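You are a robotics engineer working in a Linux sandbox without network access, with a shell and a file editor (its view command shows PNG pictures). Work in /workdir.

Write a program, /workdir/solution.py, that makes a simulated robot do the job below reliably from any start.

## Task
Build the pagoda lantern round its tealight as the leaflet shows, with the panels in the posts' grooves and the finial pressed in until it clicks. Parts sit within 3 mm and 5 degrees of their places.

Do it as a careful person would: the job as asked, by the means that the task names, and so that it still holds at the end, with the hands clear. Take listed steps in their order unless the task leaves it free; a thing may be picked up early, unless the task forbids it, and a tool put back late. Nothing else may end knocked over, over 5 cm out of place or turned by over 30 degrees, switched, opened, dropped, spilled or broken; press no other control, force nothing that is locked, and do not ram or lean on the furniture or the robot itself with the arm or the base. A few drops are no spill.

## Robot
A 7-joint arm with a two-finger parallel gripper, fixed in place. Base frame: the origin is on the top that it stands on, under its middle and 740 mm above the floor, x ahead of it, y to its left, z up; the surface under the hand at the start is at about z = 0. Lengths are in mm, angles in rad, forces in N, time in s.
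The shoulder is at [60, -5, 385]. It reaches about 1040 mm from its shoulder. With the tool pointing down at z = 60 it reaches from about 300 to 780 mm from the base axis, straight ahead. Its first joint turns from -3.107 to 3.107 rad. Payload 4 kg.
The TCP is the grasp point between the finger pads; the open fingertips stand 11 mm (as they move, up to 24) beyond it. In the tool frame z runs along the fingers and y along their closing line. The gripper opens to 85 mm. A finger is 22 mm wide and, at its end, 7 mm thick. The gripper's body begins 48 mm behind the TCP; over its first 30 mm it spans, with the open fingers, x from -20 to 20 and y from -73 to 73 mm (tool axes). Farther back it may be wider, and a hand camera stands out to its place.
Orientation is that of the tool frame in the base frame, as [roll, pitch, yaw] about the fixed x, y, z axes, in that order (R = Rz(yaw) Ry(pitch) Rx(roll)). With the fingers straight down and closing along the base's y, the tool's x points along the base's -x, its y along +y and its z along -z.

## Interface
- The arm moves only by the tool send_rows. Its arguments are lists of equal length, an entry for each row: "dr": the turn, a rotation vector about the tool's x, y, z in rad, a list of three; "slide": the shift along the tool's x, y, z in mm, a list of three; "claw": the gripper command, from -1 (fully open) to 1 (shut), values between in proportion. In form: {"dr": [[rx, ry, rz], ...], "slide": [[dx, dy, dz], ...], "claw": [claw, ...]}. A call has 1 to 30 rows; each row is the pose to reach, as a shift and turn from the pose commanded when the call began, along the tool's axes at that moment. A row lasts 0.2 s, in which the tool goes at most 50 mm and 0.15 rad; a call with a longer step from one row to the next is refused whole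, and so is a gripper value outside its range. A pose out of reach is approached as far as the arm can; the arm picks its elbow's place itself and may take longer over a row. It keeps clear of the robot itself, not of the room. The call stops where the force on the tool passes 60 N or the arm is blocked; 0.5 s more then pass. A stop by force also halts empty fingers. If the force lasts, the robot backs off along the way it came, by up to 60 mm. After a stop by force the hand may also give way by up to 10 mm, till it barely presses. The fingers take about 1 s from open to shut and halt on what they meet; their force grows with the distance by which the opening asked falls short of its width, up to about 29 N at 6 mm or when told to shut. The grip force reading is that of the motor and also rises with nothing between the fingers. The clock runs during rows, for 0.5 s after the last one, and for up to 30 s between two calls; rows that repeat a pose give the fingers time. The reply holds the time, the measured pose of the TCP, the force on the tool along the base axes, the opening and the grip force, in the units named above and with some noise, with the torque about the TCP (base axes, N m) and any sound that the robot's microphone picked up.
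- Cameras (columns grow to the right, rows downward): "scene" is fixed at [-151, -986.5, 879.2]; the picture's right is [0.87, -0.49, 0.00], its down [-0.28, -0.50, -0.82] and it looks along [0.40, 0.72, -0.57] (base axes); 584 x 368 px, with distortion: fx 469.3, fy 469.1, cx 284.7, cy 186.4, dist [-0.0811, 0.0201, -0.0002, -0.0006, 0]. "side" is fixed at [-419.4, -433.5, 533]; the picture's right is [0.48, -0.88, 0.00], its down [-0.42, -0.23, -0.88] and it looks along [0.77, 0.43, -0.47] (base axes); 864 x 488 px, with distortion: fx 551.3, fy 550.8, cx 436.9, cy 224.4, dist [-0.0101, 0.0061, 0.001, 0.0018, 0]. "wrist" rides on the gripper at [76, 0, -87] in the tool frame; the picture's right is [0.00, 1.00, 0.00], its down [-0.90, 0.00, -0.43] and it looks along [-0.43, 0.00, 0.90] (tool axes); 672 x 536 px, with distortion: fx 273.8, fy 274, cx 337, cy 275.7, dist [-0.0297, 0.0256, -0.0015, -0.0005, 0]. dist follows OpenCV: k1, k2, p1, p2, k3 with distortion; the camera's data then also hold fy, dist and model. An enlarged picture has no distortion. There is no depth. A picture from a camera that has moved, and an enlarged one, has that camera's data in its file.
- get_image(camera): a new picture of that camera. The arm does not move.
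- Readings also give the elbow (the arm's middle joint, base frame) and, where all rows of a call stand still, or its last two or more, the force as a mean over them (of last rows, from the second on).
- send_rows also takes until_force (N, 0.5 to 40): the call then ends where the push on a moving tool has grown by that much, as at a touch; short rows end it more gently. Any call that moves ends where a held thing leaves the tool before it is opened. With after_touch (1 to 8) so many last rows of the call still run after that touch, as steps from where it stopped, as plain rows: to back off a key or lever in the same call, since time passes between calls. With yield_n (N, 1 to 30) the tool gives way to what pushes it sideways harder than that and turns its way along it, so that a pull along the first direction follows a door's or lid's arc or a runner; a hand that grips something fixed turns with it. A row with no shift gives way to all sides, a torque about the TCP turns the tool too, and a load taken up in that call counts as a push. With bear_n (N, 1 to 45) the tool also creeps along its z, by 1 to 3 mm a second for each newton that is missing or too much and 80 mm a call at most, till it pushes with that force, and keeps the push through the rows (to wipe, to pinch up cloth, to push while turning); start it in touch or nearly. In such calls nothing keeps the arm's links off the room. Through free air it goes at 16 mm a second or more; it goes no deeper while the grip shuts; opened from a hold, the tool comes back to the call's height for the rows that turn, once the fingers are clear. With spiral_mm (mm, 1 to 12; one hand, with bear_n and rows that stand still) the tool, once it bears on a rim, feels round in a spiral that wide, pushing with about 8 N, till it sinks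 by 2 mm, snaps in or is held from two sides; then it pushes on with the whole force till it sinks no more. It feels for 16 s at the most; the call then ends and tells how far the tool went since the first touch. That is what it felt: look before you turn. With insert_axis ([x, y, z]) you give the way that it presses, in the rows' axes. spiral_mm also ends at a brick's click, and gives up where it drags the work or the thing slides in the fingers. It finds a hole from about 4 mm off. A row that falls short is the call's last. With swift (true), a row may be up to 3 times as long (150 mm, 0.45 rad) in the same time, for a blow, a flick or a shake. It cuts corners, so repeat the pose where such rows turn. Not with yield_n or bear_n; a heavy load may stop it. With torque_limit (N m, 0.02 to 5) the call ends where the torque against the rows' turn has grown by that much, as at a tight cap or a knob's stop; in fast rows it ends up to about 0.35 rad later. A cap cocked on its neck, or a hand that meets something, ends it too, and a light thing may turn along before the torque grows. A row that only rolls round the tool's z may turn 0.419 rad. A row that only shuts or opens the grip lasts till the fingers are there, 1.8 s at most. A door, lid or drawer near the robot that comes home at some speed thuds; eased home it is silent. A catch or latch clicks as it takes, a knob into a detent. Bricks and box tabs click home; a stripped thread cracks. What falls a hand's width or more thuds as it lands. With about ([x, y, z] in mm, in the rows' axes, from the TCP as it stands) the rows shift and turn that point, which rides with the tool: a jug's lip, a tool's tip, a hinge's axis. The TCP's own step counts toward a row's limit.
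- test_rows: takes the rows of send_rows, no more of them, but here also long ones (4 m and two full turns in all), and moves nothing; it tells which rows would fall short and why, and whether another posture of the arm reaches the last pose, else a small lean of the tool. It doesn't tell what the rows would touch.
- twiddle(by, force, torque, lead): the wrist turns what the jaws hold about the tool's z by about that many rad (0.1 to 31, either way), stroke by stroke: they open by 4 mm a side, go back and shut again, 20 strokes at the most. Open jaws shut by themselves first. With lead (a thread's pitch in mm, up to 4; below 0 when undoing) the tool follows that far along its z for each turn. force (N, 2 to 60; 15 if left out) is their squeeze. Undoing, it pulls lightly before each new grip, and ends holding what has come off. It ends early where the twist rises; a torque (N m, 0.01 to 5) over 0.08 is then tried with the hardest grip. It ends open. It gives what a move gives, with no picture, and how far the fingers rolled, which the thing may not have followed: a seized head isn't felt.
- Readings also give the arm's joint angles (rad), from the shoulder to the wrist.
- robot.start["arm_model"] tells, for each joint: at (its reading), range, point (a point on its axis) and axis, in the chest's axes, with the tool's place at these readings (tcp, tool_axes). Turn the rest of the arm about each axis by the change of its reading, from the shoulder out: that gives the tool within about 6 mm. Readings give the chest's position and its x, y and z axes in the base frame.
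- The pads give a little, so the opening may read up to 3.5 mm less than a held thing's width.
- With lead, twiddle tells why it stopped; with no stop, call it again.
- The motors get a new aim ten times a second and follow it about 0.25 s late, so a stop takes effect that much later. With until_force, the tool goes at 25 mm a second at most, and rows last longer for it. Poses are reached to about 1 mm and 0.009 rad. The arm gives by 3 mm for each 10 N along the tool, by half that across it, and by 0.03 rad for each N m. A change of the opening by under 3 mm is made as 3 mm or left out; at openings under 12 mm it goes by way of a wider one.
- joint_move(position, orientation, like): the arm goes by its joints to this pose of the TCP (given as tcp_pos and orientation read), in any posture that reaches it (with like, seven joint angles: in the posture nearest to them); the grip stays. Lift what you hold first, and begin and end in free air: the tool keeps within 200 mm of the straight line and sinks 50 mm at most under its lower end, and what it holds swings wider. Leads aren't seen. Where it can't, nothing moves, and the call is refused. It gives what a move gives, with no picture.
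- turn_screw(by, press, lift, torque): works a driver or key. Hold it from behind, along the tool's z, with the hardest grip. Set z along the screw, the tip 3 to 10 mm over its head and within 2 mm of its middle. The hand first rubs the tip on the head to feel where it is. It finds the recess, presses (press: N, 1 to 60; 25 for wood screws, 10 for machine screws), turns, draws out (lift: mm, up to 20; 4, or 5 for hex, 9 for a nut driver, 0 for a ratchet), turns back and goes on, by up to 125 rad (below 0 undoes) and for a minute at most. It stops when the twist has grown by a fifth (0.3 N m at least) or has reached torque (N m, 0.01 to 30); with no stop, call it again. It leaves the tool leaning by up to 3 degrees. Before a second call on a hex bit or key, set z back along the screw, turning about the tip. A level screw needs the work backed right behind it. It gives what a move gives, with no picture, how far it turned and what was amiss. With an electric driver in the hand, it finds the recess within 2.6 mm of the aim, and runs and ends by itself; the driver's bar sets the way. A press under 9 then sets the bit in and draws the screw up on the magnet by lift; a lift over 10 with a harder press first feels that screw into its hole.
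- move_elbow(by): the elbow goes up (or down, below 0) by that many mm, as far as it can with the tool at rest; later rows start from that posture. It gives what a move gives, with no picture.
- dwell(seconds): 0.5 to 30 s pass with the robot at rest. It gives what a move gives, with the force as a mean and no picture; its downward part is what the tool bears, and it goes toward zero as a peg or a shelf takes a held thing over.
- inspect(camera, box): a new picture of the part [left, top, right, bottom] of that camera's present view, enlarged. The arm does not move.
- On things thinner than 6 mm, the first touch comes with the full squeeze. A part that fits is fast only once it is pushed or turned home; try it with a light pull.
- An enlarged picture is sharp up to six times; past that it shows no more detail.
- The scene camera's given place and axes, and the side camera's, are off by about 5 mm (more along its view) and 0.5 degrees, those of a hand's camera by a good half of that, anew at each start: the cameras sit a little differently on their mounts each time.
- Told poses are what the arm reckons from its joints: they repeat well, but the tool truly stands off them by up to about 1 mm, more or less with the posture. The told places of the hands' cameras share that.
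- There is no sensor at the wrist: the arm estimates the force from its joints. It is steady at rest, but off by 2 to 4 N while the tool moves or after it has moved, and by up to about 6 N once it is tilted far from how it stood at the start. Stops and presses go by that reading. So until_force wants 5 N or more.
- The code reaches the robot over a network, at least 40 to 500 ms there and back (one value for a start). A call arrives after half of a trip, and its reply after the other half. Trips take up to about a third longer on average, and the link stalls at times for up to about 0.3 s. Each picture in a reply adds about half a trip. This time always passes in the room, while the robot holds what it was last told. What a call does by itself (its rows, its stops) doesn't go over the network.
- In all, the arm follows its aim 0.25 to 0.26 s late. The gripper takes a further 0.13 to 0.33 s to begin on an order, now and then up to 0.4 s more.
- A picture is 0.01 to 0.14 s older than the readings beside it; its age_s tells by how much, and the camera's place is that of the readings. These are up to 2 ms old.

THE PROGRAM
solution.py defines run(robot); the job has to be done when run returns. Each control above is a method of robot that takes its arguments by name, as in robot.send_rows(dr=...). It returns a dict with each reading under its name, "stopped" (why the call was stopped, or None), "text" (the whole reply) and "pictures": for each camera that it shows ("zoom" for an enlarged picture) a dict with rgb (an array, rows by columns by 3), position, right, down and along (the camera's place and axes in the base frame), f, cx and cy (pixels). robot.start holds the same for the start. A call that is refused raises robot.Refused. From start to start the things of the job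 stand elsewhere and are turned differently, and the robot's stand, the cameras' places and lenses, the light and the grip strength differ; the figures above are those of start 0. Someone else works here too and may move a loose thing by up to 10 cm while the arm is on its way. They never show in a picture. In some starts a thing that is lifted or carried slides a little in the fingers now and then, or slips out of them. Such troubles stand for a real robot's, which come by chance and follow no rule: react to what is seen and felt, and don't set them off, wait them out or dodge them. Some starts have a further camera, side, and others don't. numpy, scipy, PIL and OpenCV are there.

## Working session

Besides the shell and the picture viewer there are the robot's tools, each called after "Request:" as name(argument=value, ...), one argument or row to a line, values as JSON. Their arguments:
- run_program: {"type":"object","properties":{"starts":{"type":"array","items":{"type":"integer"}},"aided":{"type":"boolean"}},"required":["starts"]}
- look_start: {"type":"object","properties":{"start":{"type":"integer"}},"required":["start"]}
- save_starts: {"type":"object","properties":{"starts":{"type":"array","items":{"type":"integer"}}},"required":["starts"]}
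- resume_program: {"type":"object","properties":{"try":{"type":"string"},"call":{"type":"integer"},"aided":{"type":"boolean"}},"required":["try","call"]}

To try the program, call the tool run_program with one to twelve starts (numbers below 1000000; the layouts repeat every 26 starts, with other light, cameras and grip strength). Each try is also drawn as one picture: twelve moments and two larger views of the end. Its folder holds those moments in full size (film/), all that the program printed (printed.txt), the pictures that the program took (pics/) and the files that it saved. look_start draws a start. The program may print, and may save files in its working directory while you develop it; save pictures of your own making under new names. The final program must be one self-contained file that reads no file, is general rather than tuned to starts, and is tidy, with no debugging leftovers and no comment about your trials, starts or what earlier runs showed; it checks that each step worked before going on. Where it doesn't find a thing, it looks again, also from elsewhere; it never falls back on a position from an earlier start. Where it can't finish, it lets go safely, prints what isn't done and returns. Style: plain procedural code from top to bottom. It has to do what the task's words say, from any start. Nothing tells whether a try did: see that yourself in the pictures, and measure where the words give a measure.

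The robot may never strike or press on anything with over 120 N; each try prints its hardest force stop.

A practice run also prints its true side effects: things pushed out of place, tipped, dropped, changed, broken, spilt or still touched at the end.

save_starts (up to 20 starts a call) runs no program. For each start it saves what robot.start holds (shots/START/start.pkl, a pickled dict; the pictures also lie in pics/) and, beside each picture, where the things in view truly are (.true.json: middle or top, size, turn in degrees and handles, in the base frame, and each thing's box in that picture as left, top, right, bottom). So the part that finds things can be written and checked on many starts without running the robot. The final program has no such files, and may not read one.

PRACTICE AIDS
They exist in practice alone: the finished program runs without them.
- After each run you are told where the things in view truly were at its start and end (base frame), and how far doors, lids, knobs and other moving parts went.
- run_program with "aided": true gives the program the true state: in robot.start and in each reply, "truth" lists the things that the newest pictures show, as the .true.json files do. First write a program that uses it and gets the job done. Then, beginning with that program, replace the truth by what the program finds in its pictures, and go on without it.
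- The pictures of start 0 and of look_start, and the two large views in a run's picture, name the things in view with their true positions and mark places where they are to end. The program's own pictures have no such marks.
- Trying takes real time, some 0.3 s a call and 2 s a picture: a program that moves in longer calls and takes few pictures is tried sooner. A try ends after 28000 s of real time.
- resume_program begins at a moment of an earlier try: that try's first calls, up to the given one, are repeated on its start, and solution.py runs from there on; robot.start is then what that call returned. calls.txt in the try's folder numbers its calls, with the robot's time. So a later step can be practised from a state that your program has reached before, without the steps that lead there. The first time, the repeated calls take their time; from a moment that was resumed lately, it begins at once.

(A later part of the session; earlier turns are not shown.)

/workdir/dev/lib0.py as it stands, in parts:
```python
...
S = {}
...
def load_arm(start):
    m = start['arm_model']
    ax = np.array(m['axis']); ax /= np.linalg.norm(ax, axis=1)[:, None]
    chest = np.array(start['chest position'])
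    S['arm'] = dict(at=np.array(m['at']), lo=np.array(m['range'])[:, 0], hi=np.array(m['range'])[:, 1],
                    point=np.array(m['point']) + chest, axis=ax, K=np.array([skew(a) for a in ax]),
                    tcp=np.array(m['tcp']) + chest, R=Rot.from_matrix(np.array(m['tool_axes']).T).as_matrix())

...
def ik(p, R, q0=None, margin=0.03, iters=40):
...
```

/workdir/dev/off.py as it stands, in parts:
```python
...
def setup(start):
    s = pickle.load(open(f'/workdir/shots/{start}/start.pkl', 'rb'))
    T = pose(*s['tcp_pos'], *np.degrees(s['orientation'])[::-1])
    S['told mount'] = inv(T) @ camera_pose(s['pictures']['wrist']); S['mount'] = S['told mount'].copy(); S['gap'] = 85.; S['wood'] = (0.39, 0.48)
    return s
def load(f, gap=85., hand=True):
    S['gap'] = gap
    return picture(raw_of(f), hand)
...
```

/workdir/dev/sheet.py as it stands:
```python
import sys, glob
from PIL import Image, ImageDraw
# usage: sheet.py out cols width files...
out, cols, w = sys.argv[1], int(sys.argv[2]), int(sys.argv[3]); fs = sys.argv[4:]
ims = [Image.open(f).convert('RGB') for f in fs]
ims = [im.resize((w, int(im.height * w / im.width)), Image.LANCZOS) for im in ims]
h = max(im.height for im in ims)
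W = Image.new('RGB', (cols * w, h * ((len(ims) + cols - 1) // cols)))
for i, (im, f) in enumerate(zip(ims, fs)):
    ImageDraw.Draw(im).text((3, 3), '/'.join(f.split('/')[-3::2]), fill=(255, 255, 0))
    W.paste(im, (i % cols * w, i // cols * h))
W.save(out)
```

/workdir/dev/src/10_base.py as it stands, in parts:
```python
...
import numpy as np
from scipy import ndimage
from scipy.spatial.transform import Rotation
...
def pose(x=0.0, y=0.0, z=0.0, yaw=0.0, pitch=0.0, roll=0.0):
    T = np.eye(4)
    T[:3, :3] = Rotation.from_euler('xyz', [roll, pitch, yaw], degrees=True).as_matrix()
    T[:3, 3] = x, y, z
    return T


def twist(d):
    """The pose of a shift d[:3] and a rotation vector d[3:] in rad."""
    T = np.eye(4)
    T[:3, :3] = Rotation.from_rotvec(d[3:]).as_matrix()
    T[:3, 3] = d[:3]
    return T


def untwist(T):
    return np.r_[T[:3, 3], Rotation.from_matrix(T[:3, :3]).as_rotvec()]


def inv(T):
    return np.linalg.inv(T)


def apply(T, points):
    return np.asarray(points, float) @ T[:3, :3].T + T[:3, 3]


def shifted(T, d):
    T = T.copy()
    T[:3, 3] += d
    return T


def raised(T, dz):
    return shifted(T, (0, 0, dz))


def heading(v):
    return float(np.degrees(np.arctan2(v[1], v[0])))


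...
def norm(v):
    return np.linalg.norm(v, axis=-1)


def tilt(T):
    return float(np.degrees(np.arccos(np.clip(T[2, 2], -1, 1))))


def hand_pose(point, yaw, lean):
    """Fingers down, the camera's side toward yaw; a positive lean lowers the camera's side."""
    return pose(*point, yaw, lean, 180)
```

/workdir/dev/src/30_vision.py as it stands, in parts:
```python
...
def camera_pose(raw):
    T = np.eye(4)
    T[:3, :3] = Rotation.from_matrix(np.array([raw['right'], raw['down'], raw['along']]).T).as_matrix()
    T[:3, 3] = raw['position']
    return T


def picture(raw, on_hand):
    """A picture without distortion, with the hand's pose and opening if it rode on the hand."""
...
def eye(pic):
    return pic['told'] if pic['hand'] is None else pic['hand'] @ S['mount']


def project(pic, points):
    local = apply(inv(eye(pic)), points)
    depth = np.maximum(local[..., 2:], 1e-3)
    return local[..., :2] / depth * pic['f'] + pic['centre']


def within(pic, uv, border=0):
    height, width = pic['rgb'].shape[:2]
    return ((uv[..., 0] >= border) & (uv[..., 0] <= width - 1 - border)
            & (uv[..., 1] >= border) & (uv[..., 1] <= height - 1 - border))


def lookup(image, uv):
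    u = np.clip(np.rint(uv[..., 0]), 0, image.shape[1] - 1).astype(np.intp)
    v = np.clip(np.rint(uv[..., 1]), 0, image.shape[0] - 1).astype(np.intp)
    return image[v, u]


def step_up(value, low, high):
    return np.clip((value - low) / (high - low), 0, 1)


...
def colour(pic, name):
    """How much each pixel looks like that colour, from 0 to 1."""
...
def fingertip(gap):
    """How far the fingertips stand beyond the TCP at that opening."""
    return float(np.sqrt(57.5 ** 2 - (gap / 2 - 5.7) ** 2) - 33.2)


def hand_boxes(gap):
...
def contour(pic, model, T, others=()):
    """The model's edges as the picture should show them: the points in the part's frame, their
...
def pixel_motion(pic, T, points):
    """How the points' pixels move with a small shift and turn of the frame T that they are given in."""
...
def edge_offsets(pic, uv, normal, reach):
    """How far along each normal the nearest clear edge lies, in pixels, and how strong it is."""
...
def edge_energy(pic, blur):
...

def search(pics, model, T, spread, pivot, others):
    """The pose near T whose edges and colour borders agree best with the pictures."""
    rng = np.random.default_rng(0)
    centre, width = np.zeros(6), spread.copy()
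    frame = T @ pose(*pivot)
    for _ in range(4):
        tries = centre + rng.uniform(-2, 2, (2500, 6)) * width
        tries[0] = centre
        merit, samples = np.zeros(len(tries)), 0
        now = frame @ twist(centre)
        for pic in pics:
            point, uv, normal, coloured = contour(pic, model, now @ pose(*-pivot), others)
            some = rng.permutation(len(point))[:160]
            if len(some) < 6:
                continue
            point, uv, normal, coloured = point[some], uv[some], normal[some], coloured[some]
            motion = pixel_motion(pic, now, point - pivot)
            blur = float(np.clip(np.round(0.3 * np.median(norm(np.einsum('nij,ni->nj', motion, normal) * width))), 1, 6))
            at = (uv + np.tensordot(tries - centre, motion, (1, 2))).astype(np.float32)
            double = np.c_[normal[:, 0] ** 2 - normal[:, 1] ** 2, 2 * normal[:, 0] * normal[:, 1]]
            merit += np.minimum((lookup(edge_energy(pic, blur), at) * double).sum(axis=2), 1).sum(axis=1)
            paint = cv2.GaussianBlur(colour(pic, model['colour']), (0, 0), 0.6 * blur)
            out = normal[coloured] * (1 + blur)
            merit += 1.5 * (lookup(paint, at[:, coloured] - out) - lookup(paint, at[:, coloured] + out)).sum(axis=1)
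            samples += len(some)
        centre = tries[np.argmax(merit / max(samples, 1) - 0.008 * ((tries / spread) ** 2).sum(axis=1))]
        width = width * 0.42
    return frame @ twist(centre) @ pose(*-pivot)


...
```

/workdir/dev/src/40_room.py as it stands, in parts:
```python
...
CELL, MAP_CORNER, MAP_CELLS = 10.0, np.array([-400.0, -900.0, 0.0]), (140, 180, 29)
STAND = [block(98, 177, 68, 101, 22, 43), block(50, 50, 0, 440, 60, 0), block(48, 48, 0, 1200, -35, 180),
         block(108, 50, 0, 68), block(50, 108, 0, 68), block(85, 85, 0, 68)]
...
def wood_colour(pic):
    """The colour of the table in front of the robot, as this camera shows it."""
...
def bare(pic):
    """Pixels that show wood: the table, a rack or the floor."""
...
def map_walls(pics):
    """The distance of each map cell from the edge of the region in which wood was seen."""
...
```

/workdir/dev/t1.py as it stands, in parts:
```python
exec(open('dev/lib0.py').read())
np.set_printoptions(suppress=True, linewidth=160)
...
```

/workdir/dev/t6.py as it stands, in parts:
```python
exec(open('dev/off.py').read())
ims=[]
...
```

```bash
cd /workdir; python3 -c "
import pickle,glob,numpy as np,os
np.set_printoptions(suppress=True,precision=2,linewidth=200)
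for d in sorted(glob.glob('shots/*'),key=lambda s:int(s.split('/')[1])):
    s=pickle.load(open(d+'/start.pkl','rb')); m=s['arm_model']; P=np.array(m['point'])
    print(d, s['chest position'], P[0], P[1][2], 'tcp',s['tcp_pos'], np.array(s['joint angles']), list(s['pictures']), np.array(s['pictures']['scene']['position']).round())
"
```

```text
shots/0 [-0.1, -0.1, 384.8] [  60.     0.  -128.3] 0.0 tcp [575.5, -200.3, 258.6] [ 0.01  0.78  0.73  1.35 -0.52  1.21 -2.39] ['scene', 'wrist', 'side'] [-151. -986.  879.]
shots/1 [-0.1, -0.1, 385.0] [  60.     0.  -128.3] 0.0 tcp [-51.3, 472.2, 349.8] [ 1.72  0.47 -0.12  1.44  0.06  1.24  1.29] ['scene', 'wrist', 'side'] [-565.  698. 1269.]
shots/2 [-0.1, -0.1, 384.9] [  60.     0.  -128.3] 0.0 tcp [522.7, 123.8, 264.8] [-0.19  0.66 -0.74  1.59  0.49  1.08  2.47] ['scene', 'wrist', 'side'] [ 398.  706. 1008.]
shots/3 [-0.0, -0.0, 385.0] [  60.     0.  -128.3] 0.0 tcp [512.4, 0.7, 318.3] [-0.7   0.76 -1.26  1.59  0.74  1.34  2.48] ['scene', 'wrist', 'side'] [500. 601. 960.]
shots/4 [-0.1, 0.0, 384.8] [  60.     0.  -128.3] 0.0 tcp [470.5, 231.7, 303.6] [ 0.2   0.53 -0.48  1.56  0.26  1.11  2.4 ] ['scene', 'wrist', 'side'] [-80. 792. 946.]
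shots/5 [-0.1, -0.1, 384.9] [  60.     0.  -128.3] 0.0 tcp [526.5, 231.4, 299.4] [ 0.18  0.64 -0.49  1.38  0.31  1.19  2.44] ['scene', 'wrist', 'side'] [-53. 593. 922.]
shots/6 [-0.1, 0.2, 384.7] [  60.     0.  -128.3] 0.0 tcp [526.9, 245.1, 274.8] [ 0.2   0.69 -0.5   1.4   0.34  1.15  2.4 ] ['scene', 'wrist', 'side'] [  10. -853.  691.]
shots/7 [0.1, 0.1, 384.7] [  60.     0.  -128.3] 0.0 tcp [509.8, 154.4, 264.7] [-0.11  0.65 -0.72  1.61  0.47  1.07  2.41] ['scene', 'wrist', 'side'] [-108.  613.  921.]
shots/8 [0.0, 0.1, 384.8] [  60.     0.  -128.3] 0.0 tcp [367.8, 400.0, 336.2] [ 0.94  0.52  0.05  1.4  -0.03  1.23  2.25] ['scene', 'wrist', 'side'] [790. 315. 952.]
shots/9 [-0.1, -0.2, 384.8] [  60.     0.  -128.3] 0.0 tcp [475.4, 264.0, 330.5] [ 0.3   0.53 -0.43  1.44  0.23  1.22  2.39] ['scene', 'wrist', 'side'] [-232. -476.  844.]
shots/10 [0.1, -0.0, 384.7] [  60.     0.  -128.3] 0.0 tcp [421.5, 333.2, 295.6] [ 0.64  0.54 -0.16  1.51  0.09  1.1   2.32] ['scene', 'wrist', 'side'] [ 221. -498.  744.]
shots/11 [-0.2, -0.1, 384.8] [  60.     0.  -128.3] 0.0 tcp [131.5, 440.3, 325.0] [ 1.34  0.4  -0.1   1.62  0.04  1.12  1.69] ['scene', 'wrist', 'side'] [ 513. -544. 1284.]
shots/12 [0.0, 0.0, 385.0] [  60.     0.  -128.3] 0.0 tcp [449.3, 97.5, 352.8] [-0.31  0.37 -0.76  1.7   0.27  1.19  2.62] ['scene', 'wrist', 'side'] [ 176. -681.  749.]
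shots/13 [-0.1, 0.1, 384.8] [  60.     0.  -128.3] 0.0 tcp [261.7, 340.5, 253.8] [ 0.91  0.4  -0.17  1.9   0.09  0.84  2.02] ['scene', 'wrist', 'side'] [  51. -647.  585.]
shots/14 [-0.1, -0.0, 385.0] [  60.     0.  -128.3] 0.0 tcp [434.5, 126.8, 296.6] [-0.27  0.46 -0.83  1.82  0.39  1.03  2.43] ['scene', 'wrist', 'side'] [-195.  717.  967.]
shots/15 [0.1, 0.0, 385.0] [  60.     0.  -128.3] 0.0 tcp [479.0, 255.9, 339.4] [ 0.25  0.53 -0.48  1.43  0.25  1.24  2.38] ['scene', 'wrist', 'side'] [ -62.  655. 1019.]
shots/16 [0.1, -0.2, 384.8] [  60.     0.  -128.3] 0.0 tcp [269.3, 463.3, 294.5] [ 1.07  0.57 -0.12  1.45  0.07  1.12  1.94] ['scene', 'wrist', 'side'] [  62. -715.  856.]
shots/17 [0.1, 0.2, 384.8] [  60.     0.  -128.3] 0.0 tcp [272.3, 357.7, 276.6] [ 0.93  0.41 -0.14  1.8   0.07  0.94  2.04] ['scene', 'wrist', 'side'] [ 398. -648.  745.]
shots/18 [-0.1, 0.1, 384.7] [  60.     0.  -128.3] 0.0 tcp [482.6, 283.3, 270.1] [ 0.39  0.62 -0.33  1.48  0.22  1.07  2.38] ['scene', 'wrist', 'side'] [ 52. 499. 744.]
shots/19 [0.1, -0.1, 384.9] [  60.     0.  -128.3] 0.0 tcp [493.1, 227.8, 337.9] [ 0.15  0.55 -0.54  1.43  0.29  1.24  2.42] ['scene', 'wrist', 'side'] [-133.  698.  968.]
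shots/20 [-0.2, 0.1, 384.8] [  60.     0.  -128.3] 0.0 tcp [355.2, 266.4, 329.1] [ 0.59  0.3  -0.18  1.77  0.06  1.08  2.35] ['scene', 'wrist', 'side'] [-451.  598.  744.]
shots/21 [0.1, -0.1, 385.0] [  60.     0.  -128.3] 0.0 tcp [523.6, -232.7, 309.6] [-0.17  0.6   0.51  1.4  -0.3   1.21 -2.44] ['scene', 'wrist', 'side'] [343. 791. 843.]
shots/22 [0.3, -0.0, 384.7] [  60.     0.  -128.3] 0.0 tcp [546.6, -2.1, 351.7] [-0.62  0.75 -1.19  1.4   0.69  1.44  2.58] ['scene', 'wrist', 'side'] [393. 535. 912.]
shots/23 [-0.0, -0.0, 384.8] [  60.     0.  -128.3] 0.0 tcp [378.1, -390.2, 286.1] [-0.85  0.56  0.07  1.49 -0.04  1.09 -2.22] ['scene', 'wrist', 'side'] [1144.   33.  828.]
shots/24 [-0.2, 0.0, 384.8] [  60.     0.  -128.3] 0.0 tcp [416.0, -308.7, 284.0] [-0.61  0.5   0.15  1.61 -0.09  1.04 -2.35] ['scene', 'wrist', 'side'] [460. 913. 860.]
shots/25 [0.1, 0.1, 384.9] [  60.     0.  -128.3] 0.0 tcp [13.8, 459.9, 350.3] [ 1.59  0.41 -0.12  1.52  0.05  1.21  1.43] ['scene', 'wrist', 'side'] [ 359. -528.  884.]
shots/26 [0.1, 0.1, 384.7] [  60.     0.  -128.3] 0.0 tcp [414.4, 258.6, 316.7] [ 0.39  0.42 -0.35  1.66  0.15  1.09  2.37] ['scene', 'wrist', 'side'] [-237. -455.  797.]
shots/27 [-0.1, -0.0, 384.6] [  60.     0.  -128.3] 0.0 tcp [-20.2, 432.7, 246.2] [ 1.64  0.5  -0.15  1.77  0.1   0.88  1.3 ] ['scene', 'wrist', 'side'] [ 575. -982.  891.]
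shots/48 [-0.0, 0.1, 384.8] [  60.     0.  -128.3] 0.0 tcp [432.4, 328.0, 244.4] [ 0.65  0.6  -0.12  1.57  0.08  0.97  2.35] ['scene', 'wrist', 'side'] [-380. -571.  658.]
shots/100 [0.1, -0.1, 384.8] [  60.     0.  -128.3] 0.0 tcp [517.2, -166.8, 348.1] [ 0.09  0.53  0.72  1.46 -0.35  1.29 -2.48] ['scene', 'wrist', 'side'] [254. 647. 810.]
shots/135 [0.1, -0.1, 384.9] [  60.     0.  -128.3] 0.0 tcp [467.2, -277.5, 344.6] [-0.36  0.5   0.39  1.43 -0.19  1.25 -2.38] ['scene', 'wrist', 'side'] [ 287.  837. 1273.]
shots/1001 [0.0, -0.0, 384.6] [  60.     0.  -128.3] 0.0 tcp [388.0, 297.6, 294.1] [ 0.6   0.44 -0.19  1.69  0.09  1.02  2.32] ['scene', 'wrist', 'side'] [  92. -767. 1289.]
```

```bash
cd /workdir; python3 dev/sheet.py out/a.png 3 584 shots/{0,26,22,48,100,27,1,135,1001}/pics/000_scene.png; python3 -c "
import json
for s in (0,26,22,48,100,5,135):
    seen={}
    for c in ('scene','side','wrist'):
        for t in json.load(open(f'shots/{s}/pics/000_{c}.true.json'))['things']: seen[(t['name'],tuple(t['centre']))]=t['yaw']
    print(s,[(k[0][-6:],k[1][:2],v) for k,v in sorted(seen.items()) if 'post' not in k[0] and 'panel' not in k[0]])
"
```

```text
0 [('alight', (302.0, -365.0), -46.0), ('finial', (533.0, -130.0), 32.0), ('plinth', (427.0, 152.0), -95.0), ('e roof', (218.0, 61.0), -138.0), ('l roof', (89.0, -285.0), -66.0), ('storey', (468.0, -255.0), 151.0)]
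26 [('alight', (302.0, -365.0), -46.0), ('finial', (533.0, -130.0), 32.0), ('plinth', (427.0, 152.0), -95.0), ('e roof', (218.0, 61.0), -138.0), ('l roof', (89.0, -285.0), -66.0), ('storey', (468.0, -255.0), 151.0)]
22 [('alight', (314.0, -60.0), 178.0), ('finial', (180.0, -281.0), -26.0), ('plinth', (375.0, 54.0), -129.0), ('e roof', (289.0, -207.0), 45.0), ('eaflet', (689.0, -49.0), -123.0), ('l roof', (57.0, -440.0), 51.0), ('storey', (363.0, -404.0), 28.0)]
48 [('alight', (314.0, -60.0), 178.0), ('finial', (180.0, -281.0), -26.0), ('plinth', (375.0, 54.0), -129.0), ('e roof', (289.0, -207.0), 45.0), ('l roof', (57.0, -440.0), 51.0), ('storey', (363.0, -404.0), 28.0)]
100 [('alight', (314.0, -60.0), 178.0), ('finial', (180.0, -281.0), -26.0), ('plinth', (375.0, 54.0), -129.0), ('e roof', (289.0, -207.0), 45.0), ('eaflet', (689.0, -49.0), -123.0), ('l roof', (57.0, -440.0), 51.0), ('storey', (363.0, -404.0), 28.0)]
5 [('alight', (180.0, 53.0), -168.0), ('finial', (280.0, 102.0), 128.0), ('plinth', (396.0, 25.0), 116.0), ('e roof', (231.0, 231.0), 127.0), ('l roof', (23.0, 331.0), -25.0)]
135 [('alight', (180.0, 53.0), -168.0), ('finial', (280.0, 102.0), 128.0), ('plinth', (396.0, 25.0), 116.0), ('e roof', (231.0, 231.0), 127.0), ('eaflet', (423.0, -499.0), 132.0), ('l roof', (23.0, 331.0), -25.0)]
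```

View /workdir/out/a.png

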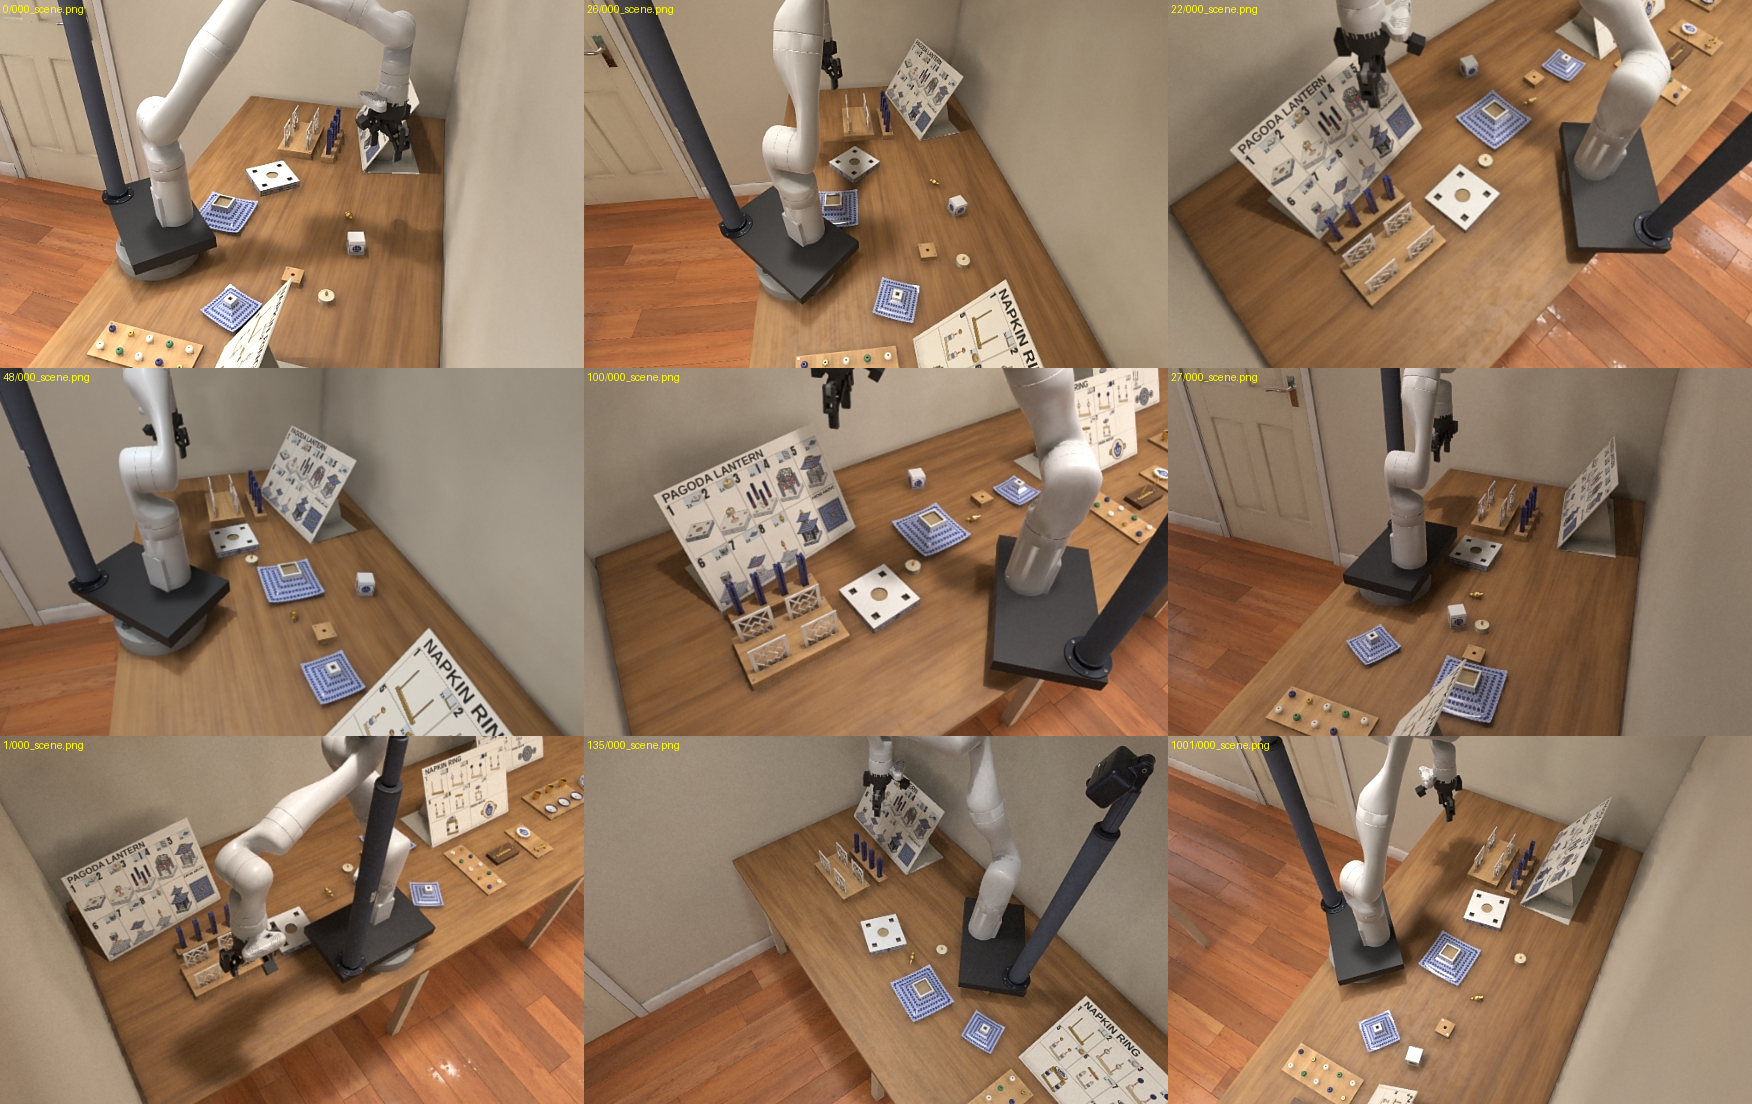

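```bash
cd /workdir; cat >> dev/src/40_room.py <<'EOF'


def hull(name):
    return np.array(MODELS[name].get('hull', MODELS[name]['solids']))


def corners(boxes):
    signs = np.array([(a, b, c) for a in (-1, 1) for b in (-1, 1) for c in (-1, 1)])
    return boxes[:, None, :3] + boxes[:, None, 3:] * signs


def carve(pics):
    """Free the map's cells through which a picture shows wood or a known part."""
    for pic in pics:
        cells = np.argwhere(S['filled'])
        points = MAP_CORNER + cells * CELL
        reach = np.where(bare(pic), 1e6, 0).astype(np.float32)
        origin = eye(pic)[:3, 3]
        for thing in S['things']:
            for box in apply(thing['pose'], corners(hull(thing['name']) + (0, 0, 0, 5, 5, 3))):
                if (apply(inv(eye(pic)), box)[:, 2] > 20).all():
                    outline = cv2.convexHull(np.rint(project(pic, box)).astype(np.int32))
                    patch = cv2.fillConvexPoly(np.zeros_like(reach), outline, float(norm(box - origin).max() + 15))
                    reach = np.maximum(reach, patch)
        if pic['hand'] is not None:
            for box in apply(pic['hand'], corners(np.array(hand_boxes(pic['gap'])[2:]) + (0, 0, 0, 2, 2, 2))):
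                cv2.fillConvexPoly(reach, cv2.convexHull(np.rint(project(pic, box)).astype(np.int32)), 0)
        uv = project(pic, points)
        free = within(pic, uv, 2) & (norm(points - origin) < lookup(cv2.erode(reach, np.ones((3, 3))), uv))
        S['filled'][tuple(cells[free].T)] = False
    solid = np.pad(ndimage.binary_opening(S['filled'], np.ones((2, 2, 2))), ((0, 0), (0, 0), (0, 10)))
    S['distance'] = (ndimage.distance_transform_edt(~solid) * CELL).astype(np.float32)


def box_distance(points, T, boxes):
    beyond = np.abs(apply(inv(T), points)[..., None, :] - boxes[:, :3]) - boxes[:, 3:]
    return (norm(np.maximum(beyond, 0)) + np.minimum(beyond.max(axis=-1), 0)).min(axis=-1)


def room_at(points, radii, skip=()):
    """How much room balls at these points have, less a margin for how well each obstacle is known."""
    cells = np.moveaxis((points - MAP_CORNER) / CELL, -1, 0)
    room = np.minimum(ndimage.map_coordinates(S['distance'], cells, order=1, mode='nearest') - 14,
                      ndimage.map_coordinates(S['walls'], cells[:2], order=1, mode='nearest') - 10)
    room = np.minimum(room, points[..., 2] + 4)
    near = norm(points[..., :2] - (20, 50)) < 290 + radii
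    room[near] = np.minimum(room[near], box_distance(points[near], np.eye(4), np.array(STAND)) - 5)
    solids = [(thing['pose'], hull(thing['name'])) for thing in S['things'] if not any(thing is s for s in skip)]
    for T, boxes in solids + S['racks']:
        near = norm(points - T[:3, 3]) < 160 + radii
        room[near] = np.minimum(room[near], box_distance(points[near], T, boxes))
    return np.minimum(room - radii, 40)
EOF
cat > dev/src/50_arm.py <<'EOF'


# ---------------------------------------------------------------- the arm

SHOULDER, UPPER_ARM, FOREARM, HAND, ARM_OFFSET = np.array([60.0, 0.0, 385.0]), 421.0, 314.0, 309.5, 24.8
FLIP = np.diag([1.0, -1.0, -1.0])


def posture(hands):
    """Joint angles in rad with the elbow up, the wrist's distance from the shoulder, and the elbow."""
    wrist = hands[:, :3, 3] - HAND * hands[:, :3, 2] - SHOULDER
    span = norm(wrist)
    d = np.clip(span, 150, UPPER_ARM + FOREARM - 1)
    q = np.zeros((len(hands), 7))
    q[:, 0] = np.arctan2(wrist[:, 1], wrist[:, 0])
    q[:, 3] = np.arccos((d * d - UPPER_ARM ** 2 - FOREARM ** 2) / (2 * UPPER_ARM * FOREARM))
    q[:, 1] = np.arccos(wrist[:, 2] / span) - np.arcsin(FOREARM * np.sin(q[:, 3]) / d)
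    M = Rotation.from_euler('yz', np.c_[q[:, 1] + q[:, 3], q[:, 0]]).inv().as_matrix() @ hands[:, :3, :3]
    q[:, 4] = -np.arctan2(M[:, 1, 2], M[:, 0, 2])
    q[:, 5] = np.arccos(np.clip(M[:, 2, 2], -1, 1))
    q[:, 6] = -np.arctan2(-M[:, 2, 1], M[:, 2, 0])
    return q, span, SHOULDER + Rotation.from_euler('yz', q[:, [1, 0]]).apply(UPPER_ARM * Z)


def slack(hands):
    """How far these poses are from the arm's limits, in mm or about that; below 0 is out of reach."""
    q, span, _ = posture(hands)
    angles = np.min([2.0 - q[:, 5], q[:, 5] - 0.2, 2.9 - np.abs(q[:, 6]), 2.3 - np.abs(q[:, 4]), 2.4 - np.abs(q[:, 0])], axis=0)
    return np.minimum(np.minimum(span - 255, 728 - span), 100 * angles)


def hand_balls(gap):
    """The hand as balls (x, y, z, radius) in the tool's frame; the first 24 are the pads."""
    tip, inner = fingertip(gap), gap / 2
    balls = [(x, s * (inner + 3.7), tip - z, 3.7) for s in (1, -1) for x in (-7.6, 0, 7.6) for z in (3.4, 13, 23, 33)]
    for s in (1, -1):
        balls += [(x, s * (inner + 8), tip - z, 6) for x in (-4, 4) for z in (14, 27)]
        balls += [(x, s * (inner + y), tip - z, 11) for x in (-9, 9) for y, z in ((11, 46), (21, 50))]
        balls += [(0, s * min(inner + 28, 54), -52, 21), (0, s * 50, -78, 22), (62, s * 25, -150, 26)]
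    balls += [(0, 0, -68, 21), (0, 0, -105, 43), (80, 0, -100, 23), (52, 0, -112, 20), (-42, 0, -110, 20)]
    return np.array(balls + [(0, 0, z, 48) for z in (-145, -190, -235, -275, -HAND)])


def part_balls(name, grip):
    """A held part as small balls along the edges of its hull, in the tool's frame."""
    points = []
    for box in hull(name):
        axes = [np.linspace(-half, half, 2 + int(half / 16)) for half in box[3:]]
        grid = np.stack(np.meshgrid(*axes), axis=-1).reshape(-1, 3)
        points.append(box[:3] + grid[(np.abs(grid) > box[3:] - 0.01).sum(axis=1) >= 2])
    points = apply(grip, np.vstack(points))
    return np.c_[points, np.zeros(len(points))]


def clearance(hands, balls, skip=()):
    """The least room of the hand's balls and the forearm at each of these poses."""
    elbow = posture(hands)[2]
    wrist = hands[:, :3, 3] - HAND * hands[:, :3, 2]
    points = balls[:, :3] @ hands[:, :3, :3].transpose(0, 2, 1) + hands[:, None, :3, 3]
    along = (elbow - SHOULDER)[:, None] / UPPER_ARM
    nearest = SHOULDER + along * np.clip(((points - SHOULDER) * along).sum(axis=2), 0, UPPER_ARM)[..., None]
    own = (norm(points - nearest) - balls[:, 3] - 55).min(axis=1)
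    forearm = wrist[:, None] + np.linspace(0.2, 1, 5)[:, None] * (elbow - wrist)[:, None]
    room = room_at(np.concatenate([points, forearm], axis=1), np.r_[balls[:, 3], np.full(5, 50.0)], skip)
    return np.minimum(room.min(axis=1), own)


def note(reply):
    S['hand'] = pose(*reply['tcp_pos'], *np.degrees(reply['orientation'])[::-1])
    S['gap'], S['reply'] = reply['finger_gap'], reply
    return reply['stopped']


def follow(hands, **options):
    """Move through poses that lie a row apart. Gives the reason if the move was stopped."""
    hands = list(hands)
    while hands:
        rows = np.array([untwist(inv(S['hand']) @ T) for T in hands[:30]])
        count = int(np.argmax(np.r_[norm(rows[:, 3:]) > 2.6, True]))
        rows, hands = rows[:count], hands[count:]
        stopped = note(S['robot'].send_rows(dr=rows[:, 3:].tolist(), slide=rows[:, :3].tolist(),
                                            claw=[S['claw']] * count, **options))
        if stopped:
            return stopped
    return None


def line(start, end, step=30.0):
    d = untwist(inv(start) @ end)
    count = int(max(1, np.ceil(norm(d[:3]) / step), np.ceil(norm(d[3:]) / 0.12)))
    return np.array([start @ twist(d * (k + 1) / count) for k in range(count)])


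def go(end, step=30.0, **options):
    return follow(line(S['hand'], end, step), **options)


def set_gap(gap):
    S['claw'] = float(np.clip(1 - gap / 42.5, -1, 1))
    follow([S['hand']])


def polar(T):
    """A pose as bearing and distance from the shoulder, height, two tilts and a spin."""
    bearing = heading(T[:3, 3] - SHOULDER)
    R = pose(yaw=-bearing)[:3, :3] @ T[:3, :3] @ FLIP
    axis = np.cross(Z, R[:, 2])
    swing = axis / (norm(axis) + 1e-12) * tilt(R)
    spin = heading(Rotation.from_rotvec(-swing, degrees=True).apply(R[:, 0]))
    return np.array([bearing, norm(T[:2, 3] - SHOULDER[:2]), T[2, 3], swing[0], swing[1], spin])


def from_polar(c):
    zero = np.zeros(len(c))
    turn = Rotation.from_rotvec(c[:, :1] * Z, degrees=True)
    hands = np.tile(np.eye(4), (len(c), 1, 1))
    hands[:, :3, :3] = (turn * Rotation.from_rotvec(np.c_[c[:, 3:5], zero], degrees=True)
                        * Rotation.from_rotvec(c[:, 5:] * Z, degrees=True)).as_matrix() @ FLIP
    hands[:, :3, 3] = turn.apply(np.c_[c[:, 1], zero, c[:, 2]]) + SHOULDER * (1, 1, 0)
    return hands


def lifted(c, height, pull, keep):
    """That pose raised to the height, drawn in, with less tilt, and brought within reach."""
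    c = np.r_[c[0], c[1] - pull, max(c[2], height), keep * c[3:5], c[5]]
    rise = c[2] + HAND * np.cos(np.radians(norm(c[3:5]))) - SHOULDER[2]
    c[1] = np.clip(c[1] + HAND * np.sin(np.radians(c[4])), 290, np.sqrt(705 ** 2 - rise ** 2)) - HAND * np.sin(np.radians(c[4]))
    return c


def path_through(stops):
    rows = [stops[0][None]]
    for a, b in zip(stops, stops[1:]):
        d = b - a
        shift = norm(np.r_[np.radians(d[0]) * max(a[1], b[1]), d[1:3]])
        count = int(np.ceil(max(shift / 32, (abs(d[0] + d[5]) + np.radians(norm(c_tilt(a, b))) * abs(d[0]) + norm(d[3:5])) / 7)))
        rows.append(a + d * np.arange(1, count + 1)[:, None] / max(count, 1))
    return from_polar(np.vstack(rows))


def c_tilt(a, b):
    return np.maximum(np.abs(a[3:5]), np.abs(b[3:5]))


def route(start, end, balls, skip=()):
    """A path of rows between two poses that keeps clear of everything, or None."""
    a, b = polar(start), polar(end)
    lowest = 150 + (balls[:, 2] + balls[:, 3]).max()
    options = [[a, b]] if norm(start[:3, 3] - end[:3, 3]) < 130 or min(a[2], b[2]) > lowest else []
    for pull, first in ((0, 0), (0, 70), (100, 0), (100, 70), (200, 0), (200, 130), (300, 30)):
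        for height in np.arange(lowest, lowest + 190, 45):
            for keep in ((0, 1) if max(norm(a[3:5]), norm(b[3:5])) > 8 else (0,)):
                options.append([a, a + (0, 0, first, 0, 0, 0), lifted(a, max(height, a[2] + first), pull, keep),
                                lifted(b, max(height, b[2] + first), pull, keep), b + (0, 0, first, 0, 0, 0), b])
    best, best_score = None, -np.inf
    for stops in options:
        hands = path_through(stops)
        limits = slack(hands)
        if limits.min() < min(0, limits[0]) - 1 or np.abs(np.diff(posture(hands)[0], axis=0)).max(initial=0) > 1:
            continue
        fine = np.concatenate([hands, hands[1:]])
        fine[len(hands):, :3, 3] = (hands[1:, :3, 3] + hands[:-1, :3, 3]) / 2
        room = clearance(fine, balls, skip)
        wanted = np.minimum(room[0] + 0.15 * norm(fine[:, :3, 3] - start[:3, 3]),
                            room[len(hands) - 1] + 0.15 * norm(fine[:, :3, 3] - end[:3, 3]))
        score = (room - np.minimum(wanted, 22)).min()
        if score > -3:
            return hands[1:]
        if score > best_score and room.min() > min(2, room[0] - 1):
            best, best_score = hands[1:], score
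    return best


def load_balls():
    """The balls of the hand as it is now, with what it holds, and the things that they leave out."""
    held = S['held']
    if held is None:
        return hand_balls(max(S['gap'], 42.5 * (1 - S['claw']))), ()
    return np.vstack([hand_balls(S['gap']), part_balls(held['name'], S['grip'])]), (held,)


def travel(end):
    """Go to a pose by a clear route. False if there is none or the arm did not get there."""
    hands = route(S['hand'], end, *load_balls())
    if hands is None:
        return False
    return not follow(hands) and norm(S['hand'][:3, 3] - end[:3, 3]) < 10


def straighten():
    """Bring the elbow back up over the hand, which stays where it is."""
    like = posture(S['hand'][None])[0][0]
    if abs(S['reply']['joint angles'][2]) > 0.35:
        try:
            note(S['robot'].joint_move(position=S['reply']['tcp_pos'], orientation=S['reply']['orientation'], like=like.tolist()))
        except S['robot'].Refused:
            pass
EOF
cat > dev/build.sh <<'EOF'
#!/bin/bash
# usage: build.sh [extra files]  -> solution.py
cd /workdir; cat dev/src/[0-9]*.py "$@" > solution.py; python3 -m py_compile solution.py && wc -l solution.py
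EOF
chmod +x dev/build.sh
cat > dev/t7.py <<'EOF'
exec(open('dev/off.py').read())
for st in (1,8,11,16,23,24,25,27):
    s=setup(st); T=pose(*s['tcp_pos'], *np.degrees(s['orientation'])[::-1])
    q,sp,el=posture(T[None]); print(q[0], np.array(s['joint angles']), el[0], s['elbow'], np.abs(from_polar(polar(T)[None])[0]-T).max())
T=hand_pose((400,100,50),40,30); print(polar(T), np.abs(from_polar(polar(T)[None])[0]-T).max(), posture(T[None]))
exec(open('dev/lib0.py').read().replace('S = {}','')); load_arm(s)
q,e=ik(T[:3,3],T[:3,:3]); print(q,e)
T=hand_pose((400,0,50),0,-30); print(polar(T), posture(T[None]))
EOF
python3 dev/t7.py
```

```text
[ 1.8   0.46  0.    1.44 -0.    1.24  1.34] [ 1.72  0.47 -0.12  1.44  0.06  1.24  1.29] [ 16.76 183.65 761.36] [37.0, 188.0, 761.2] 1.042832270189975e-12
[0.92 0.52 0.   1.39 0.   1.23 2.23] [ 0.94  0.52  0.05  1.4  -0.03  1.23  2.25] [187.35 165.57 750.53] [186.9, 165.1, 749.9] 6.897210667183851e-13
[ 1.41  0.4   0.    1.63 -0.    1.11  1.73] [ 1.34  0.4  -0.1   1.62  0.04  1.12  1.69] [ 86.29 161.84 772.76] [102.9, 159.1, 772.1] 8.770517949049927e-13
[1.15 0.57 0.   1.45 0.   1.12 1.99] [ 1.07  0.57 -0.12  1.45  0.07  1.12  1.94] [152.9  205.71 740.38] [173.0, 196.0, 738.9] 8.770520117454272e-13
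[-0.89  0.56  0.    1.49 -0.    1.09 -2.25] [-0.85  0.56  0.07  1.49 -0.04  1.09 -2.22] [ 202.21 -174.53  740.75] [205.1, -171.9, 740.8] 8.770517949049927e-13
[-0.71  0.5   0.    1.61 -0.    1.03 -2.43] [-0.61  0.5   0.15  1.61 -0.09  1.04 -2.35] [ 212.38 -132.22  754.51] [222.0, -121.0, 754.1] 8.7705190332521e-13
[ 1.67  0.41  0.    1.52 -0.    1.21  1.47] [ 1.59  0.41 -0.12  1.52  0.05  1.21  1.43] [ 43.41 167.2  771.02] [62.0, 168.8, 770.0] 7.199870040441869e-13
[ 1.75  0.49  0.    1.77 -0.    0.88  1.38] [ 1.64  0.5  -0.15  1.77  0.1   0.88  1.3 ] [ 23.81 195.49 756.1 ] [51.2, 199.9, 754.9] 1.042832703870844e-12
[ 16.39 354.4   50.   -12.02  27.49  23.61] 9.072742557236779e-13 (array([[0.41, 1.03, 0.  , 1.65, 0.17, 0.97, 0.15]]), array([504.52]), array([[391.9 , 144.38, 600.03]]))
[[0.43 1.03 0.03 1.65 0.14 0.97 0.18]] [0.]
[  0. 340.  50.  -0. -30.  -0.] (array([[0.  , 1.13, 0.  , 2.68, 3.14, 1.2 , 3.14]]), array([196.98]), array([[441.42,   0.  , 563.22]]))
```

```bash
cd /workdir; python3 - <<'EOF'
import re
p='dev/src/50_arm.py'; s=open(p).read()
s=s.replace("SHOULDER, UPPER_ARM, FOREARM, HAND, ARM_OFFSET = np.array([60.0, 0.0, 385.0]), 421.0, 314.0, 309.5, 24.8","SHOULDER, UPPER_ARM, FOREARM, HAND = np.array([60.0, 0.0, 385.0]), 421.0, 314.0, 309.5")
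s=s.replace('''        count = int(np.ceil(max(shift / 32, (abs(d[0] + d[5]) + np.radians(norm(c_tilt(a, b))) * abs(d[0]) + norm(d[3:5])) / 7)))
''','''        turn = abs(d[0] + d[5]) + np.radians(max(norm(a[3:5]), norm(b[3:5]))) * abs(d[0]) + norm(d[3:5])
        count = int(np.ceil(max(shift / 32, turn / 7, abs(d[0]) / 7, abs(d[5]) / 7)))
''')
s=s.replace('''def c_tilt(a, b):
    return np.maximum(np.abs(a[3:5]), np.abs(b[3:5]))


''','')
open(p,'w').write(s)
p='dev/src/30_vision.py'; s=open(p).read()
i=s.index('def search(')
s=s[:i]+'''def search(pics, model, frame, local, spread, others):
    """The frame near this one at which the edges and colour borders of the part that stands at
    local in it agree best with the pictures."""
    rng = np.random.default_rng(0)
    centre, width = np.zeros(6), spread.copy()
    for _ in range(4):
        tries = centre + rng.uniform(-2, 2, (2500, 6)) * width
        tries[0] = centre
        merit, samples = np.zeros(len(tries)), 0
        now = frame @ twist(centre)
        for pic in pics:
            point, uv, normal, coloured = contour(pic, model, now @ local, others)
            some = rng.permutation(len(point))[:160]
            if len(some) < 6:
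                continue
            point, uv, normal, coloured = point[some], uv[some], normal[some], coloured[some]
            motion = pixel_motion(pic, now, apply(local, point))
            blur = float(np.clip(np.round(0.3 * np.median(norm(np.einsum('nij,ni->nj', motion, normal) * width))), 1, 6))
            at = (uv + np.tensordot(tries - centre, motion, (1, 2))).astype(np.float32)
            double = np.c_[normal[:, 0] ** 2 - normal[:, 1] ** 2, 2 * normal[:, 0] * normal[:, 1]]
            merit += np.minimum((lookup(edge_energy(pic, blur), at) * double).sum(axis=2), 1).sum(axis=1)
            paint = cv2.GaussianBlur(colour(pic, model['colour']), (0, 0), 0.6 * blur)
            out = normal[coloured] * (1 + blur)
            merit += 1.5 * (lookup(paint, at[:, coloured] - out) - lookup(paint, at[:, coloured] + out)).sum(axis=1)
            samples += len(some)
        centre = tries[np.argmax(merit / max(samples, 1) - 0.008 * ((tries / spread) ** 2).sum(axis=1))]
        width = width * 0.42
    return frame @ twist(centre)


def fit(pics, name, T, prior, spread, others=(), coarse=True):
    """Fit a part to pictures. spread says how far it may be from T, as three shifts and three
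    turns of the frame prior. Gives its pose, the share of its edges that were found, and the
    information matrix of that frame."""
    model, local = MODELS[name], inv(prior) @ T
    spread = np.r_[spread[:3], np.radians(spread[3:])]
    frame = search(pics, model, prior, local, spread, others) if coarse else prior
    share, information = 0.0, np.diag(spread ** -2)
    for reach in (4, 3, 2.5, 2, 2):
        rows, offsets, strengths = [], [], []
        for pic in pics:
            point, uv, normal, _ = contour(pic, model, frame @ local, others)
            if len(point):
                offset, strength = edge_offsets(pic, uv, normal, reach)
                rows.append(np.einsum('nij,ni->nj', pixel_motion(pic, frame, apply(local, point)), normal))
                offsets.append(offset)
                strengths.append(strength)
        if sum(map(len, rows)) < 12:
            return T, 0.0, information
        rows, offsets, strengths = np.vstack(rows), np.concatenate(offsets), np.concatenate(strengths)
        trust, away, change = step_up(strengths, 3, 16), untwist(inv(prior) @ frame), np.zeros(6)
        for scale in (reach, 0.5 * reach, 0.35 * reach):
            weight = trust / (1 + ((offsets - rows @ change) / scale) ** 2) ** 2
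            information = rows.T @ (rows * weight[:, None]) + np.diag(spread ** -2)
            change = np.linalg.solve(information, rows.T @ (weight * offsets) - away / spread ** 2)
        frame = frame @ twist(change)
        share = float(np.mean((np.abs(offsets - rows @ change) < 1.0) & (strengths > 5)))
    return frame @ local, share, information
'''
open(p,'w').write(s)
EOF
cat > dev/src/60_find.py <<'EOF'


# ---------------------------------------------------------------- looking

def snap(points=None):
    """A picture from the hand, enlarged to these points if any are given."""
    if points is not None:
        height, width = S['lens']['rgb'].shape[:2]
        uv = np.clip(project(dict(S['lens'], hand=S['hand']), np.reshape(points, (-1, 3))), 0, (width, height))
        half = np.array([width, height]) * np.clip(((np.ptp(uv, axis=0) + 16) / (width, height)).max(), 0.2, 1) / 2
        centre = np.clip((uv.min(axis=0) + uv.max(axis=0)) / 2, half, (width, height) - half)
        if half[0] < 0.45 * width:
            box = np.rint(np.r_[centre - half, centre + half]).astype(int).tolist()
            return picture(S['robot'].inspect(camera='wrist', box=box)['pictures']['zoom'], True)
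    return picture(S['robot'].get_image(camera='wrist')['pictures']['wrist'], True)


def outline(name, T, margin=0.0):
    return apply(T, corners(hull(name) + (0, 0, 0, margin, margin, 0))).reshape(-1, 3)


def aimed(point, distance, yaw, lean):
    """The pose of the hand at which its camera looks at the point from that distance."""
    T = hand_pose((0, 0, 0), yaw, lean)
    camera = T @ S['mount']
    return shifted(T, point - camera[:3, 3] - distance * camera[:3, 2])


def first_clear(hands, least=15.0):
    """Go to the first of these poses that is in reach and clear. False if there is none."""
    hands = np.array(hands)
    good = (slack(hands) > 0) & (clearance(hands, *load_balls()) > least)
    return any(travel(T) for T in hands[good][:4])


def survey():
    """Wide pictures of the table from high above it."""
    pics = []
    side = 1 if polar(S['hand'])[0] > 0 else -1
    stations = [(75, 320), (0, 320), (-75, 320), (-62, 540), (-20, 540), (20, 540), (62, 540)]
    for bearing, radius in stations:
        hands = from_polar(np.array([(side * bearing * share, radius - pull, 380, 0, -22, 0)
                                     for share in (1, 0.8, 0.6) for pull in (0, 50, 100, 150) if radius - pull > 300]))
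        if first_clear(hands, 25):
            straighten()
            pics.append(snap())
            log('survey', polar(S['hand']), S['reply']['joint angles'], S['reply']['clock'])
    return pics


def calibrate(plinth):
    """Find where the hand's camera truly sits from pictures of the plinth taken from several sides."""
    top, views = raised(plinth['pose'], PLINTH_TOP), []
    bearing = heading(top[:3, 3] - SHOULDER)
    for spin, lean in ((0, -25), (115, 5), (100, -25), (-100, -25), (-115, 5), (0, 15)):
        hands = [aimed(top[:3, 3], distance, bearing + spin * share, lean + more)
                 for distance in (175, 210, 250, 300) for more in (0, 10, -10, 25) for share in (1, 0.7)]
        if first_clear(hands, 18):
            pic = snap(outline('plinth', plinth['pose'], 10))
            T, share, information = fit([pic], 'plinth', plinth['pose'], top, (5, 5, 4, 0.5, 0.5, 1.5), in_the_way(plinth))
            T, share, information = fit([pic], 'plinth', T, T @ pose(z=PLINTH_TOP), (20, 20, 20, 5, 5, 5), in_the_way(plinth), False)
            log('calibration view', desc(T), share, S['reply']['joint angles'])
            if share > 0.6:
                noise = 0.2 * inv(information) + np.diag(np.r_[[0.15] * 3, np.radians([0.04] * 3)] ** 2)
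                views.append((pic['hand'], inv(eye(pic)) @ T @ pose(z=PLINTH_TOP), np.linalg.cholesky(inv(noise)).T))
    if len(views) < 3:
        return False
    top = pose(*top[:2, 3], PLINTH_TOP, heading(top[:3, 0]))
    spread = np.r_[[3.0] * 3, np.radians([0.4] * 3), 50, 50, 0.6, np.radians([0.15, 0.15, 20])]

    def misfit(x):
        mount, there = S['told mount'] @ twist(x[:6]), top @ twist(x[6:])
        return np.concatenate([root @ untwist(inv(hand @ mount @ seen) @ there) for hand, seen, root in views] + [x / spread])

    x = optimize.least_squares(misfit, np.zeros(12), x_scale=spread, loss='soft_l1', f_scale=2).x
    S['mount'], plinth['pose'] = S['told mount'] @ twist(x[:6]), top @ twist(x[6:]) @ pose(z=-PLINTH_TOP)
    log('mount', x[:3], np.degrees(x[3:6]), 'plinth', desc(plinth['pose']), 'misfit', misfit(x)[:-12].reshape(-1, 6))
    return True


def in_the_way(thing):
    """The other things, as they may hide this one."""
    return [(other['pose'], hull(other['name'])) for other in S['things']
            if other is not thing and norm(other['pose'][:2, 3] - thing['pose'][:2, 3]) < 260] + S['racks']
EOF
sed -i 's/from scipy import ndimage/from scipy import ndimage, optimize/' dev/src/10_base.py
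cat > dev/src/89_log.py <<'EOF'


def desc(T):
    return np.r_[T[:3, 3], Rotation.from_matrix(T[:3, :3]).as_euler('xyz', degrees=True)].round(2)


def log(*a):
    np.set_printoptions(suppress=True, linewidth=200, precision=2)
    print('[%.0f]' % S.get('reply', {}).get('clock', 0), *[round(v, 2) if isinstance(v, float) else v for v in a], flush=True)
EOF
cat > dev/aid.py <<'EOF'


def truth_things(replies):
    seen = {}
    for r in replies:
        for t in r.get('truth') or []:
            seen[(t['name'], tuple(t['centre']))] = t
    things = []
    for t in seen.values():
        name = [n for n in MODELS if n in t['name']]
        if name:
            T = pose(*t['centre'][:2], t['foot_top_z'][0], t['yaw'])
            things.append(dict(name=name[0], pose=T, truth=t))
    return things


def begin(robot):
    S.clear()
    S.update(robot=robot, claw=-1.0, held=None, things=[], racks=[], filled=np.ones(MAP_CELLS, bool))
    note(robot.start)
    shots = robot.start['pictures']
    S['mount'] = S['told mount'] = inv(S['hand']) @ camera_pose(shots['wrist'])
    S['lens'] = picture(shots['wrist'], True)
    fixed = [picture(shots[name], False) for name in shots if name != 'wrist']
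    for pic in fixed:
        pic['wood'] = S['wood'] = wood_colour(pic)
    map_walls(fixed)
    carve(fixed)
    return fixed
EOF
cat > dev/x1.py <<'EOF'


def run(robot):
    fixed = begin(robot)
    S['things'] = truth_things([robot.start])
    pics = survey()
    S['wood'] = tuple(np.median([wood_colour(p) for p in pics], axis=0))
    log('wood', S['wood'])
    map_walls(fixed + pics)
    carve(fixed + pics)
    plinth = [t for t in S['things'] if t['name'] == 'plinth'][0]
    calibrate(plinth)
EOF
dev/build.sh dev/aid.py dev/x1.py
```

```text
904 solution.py
```

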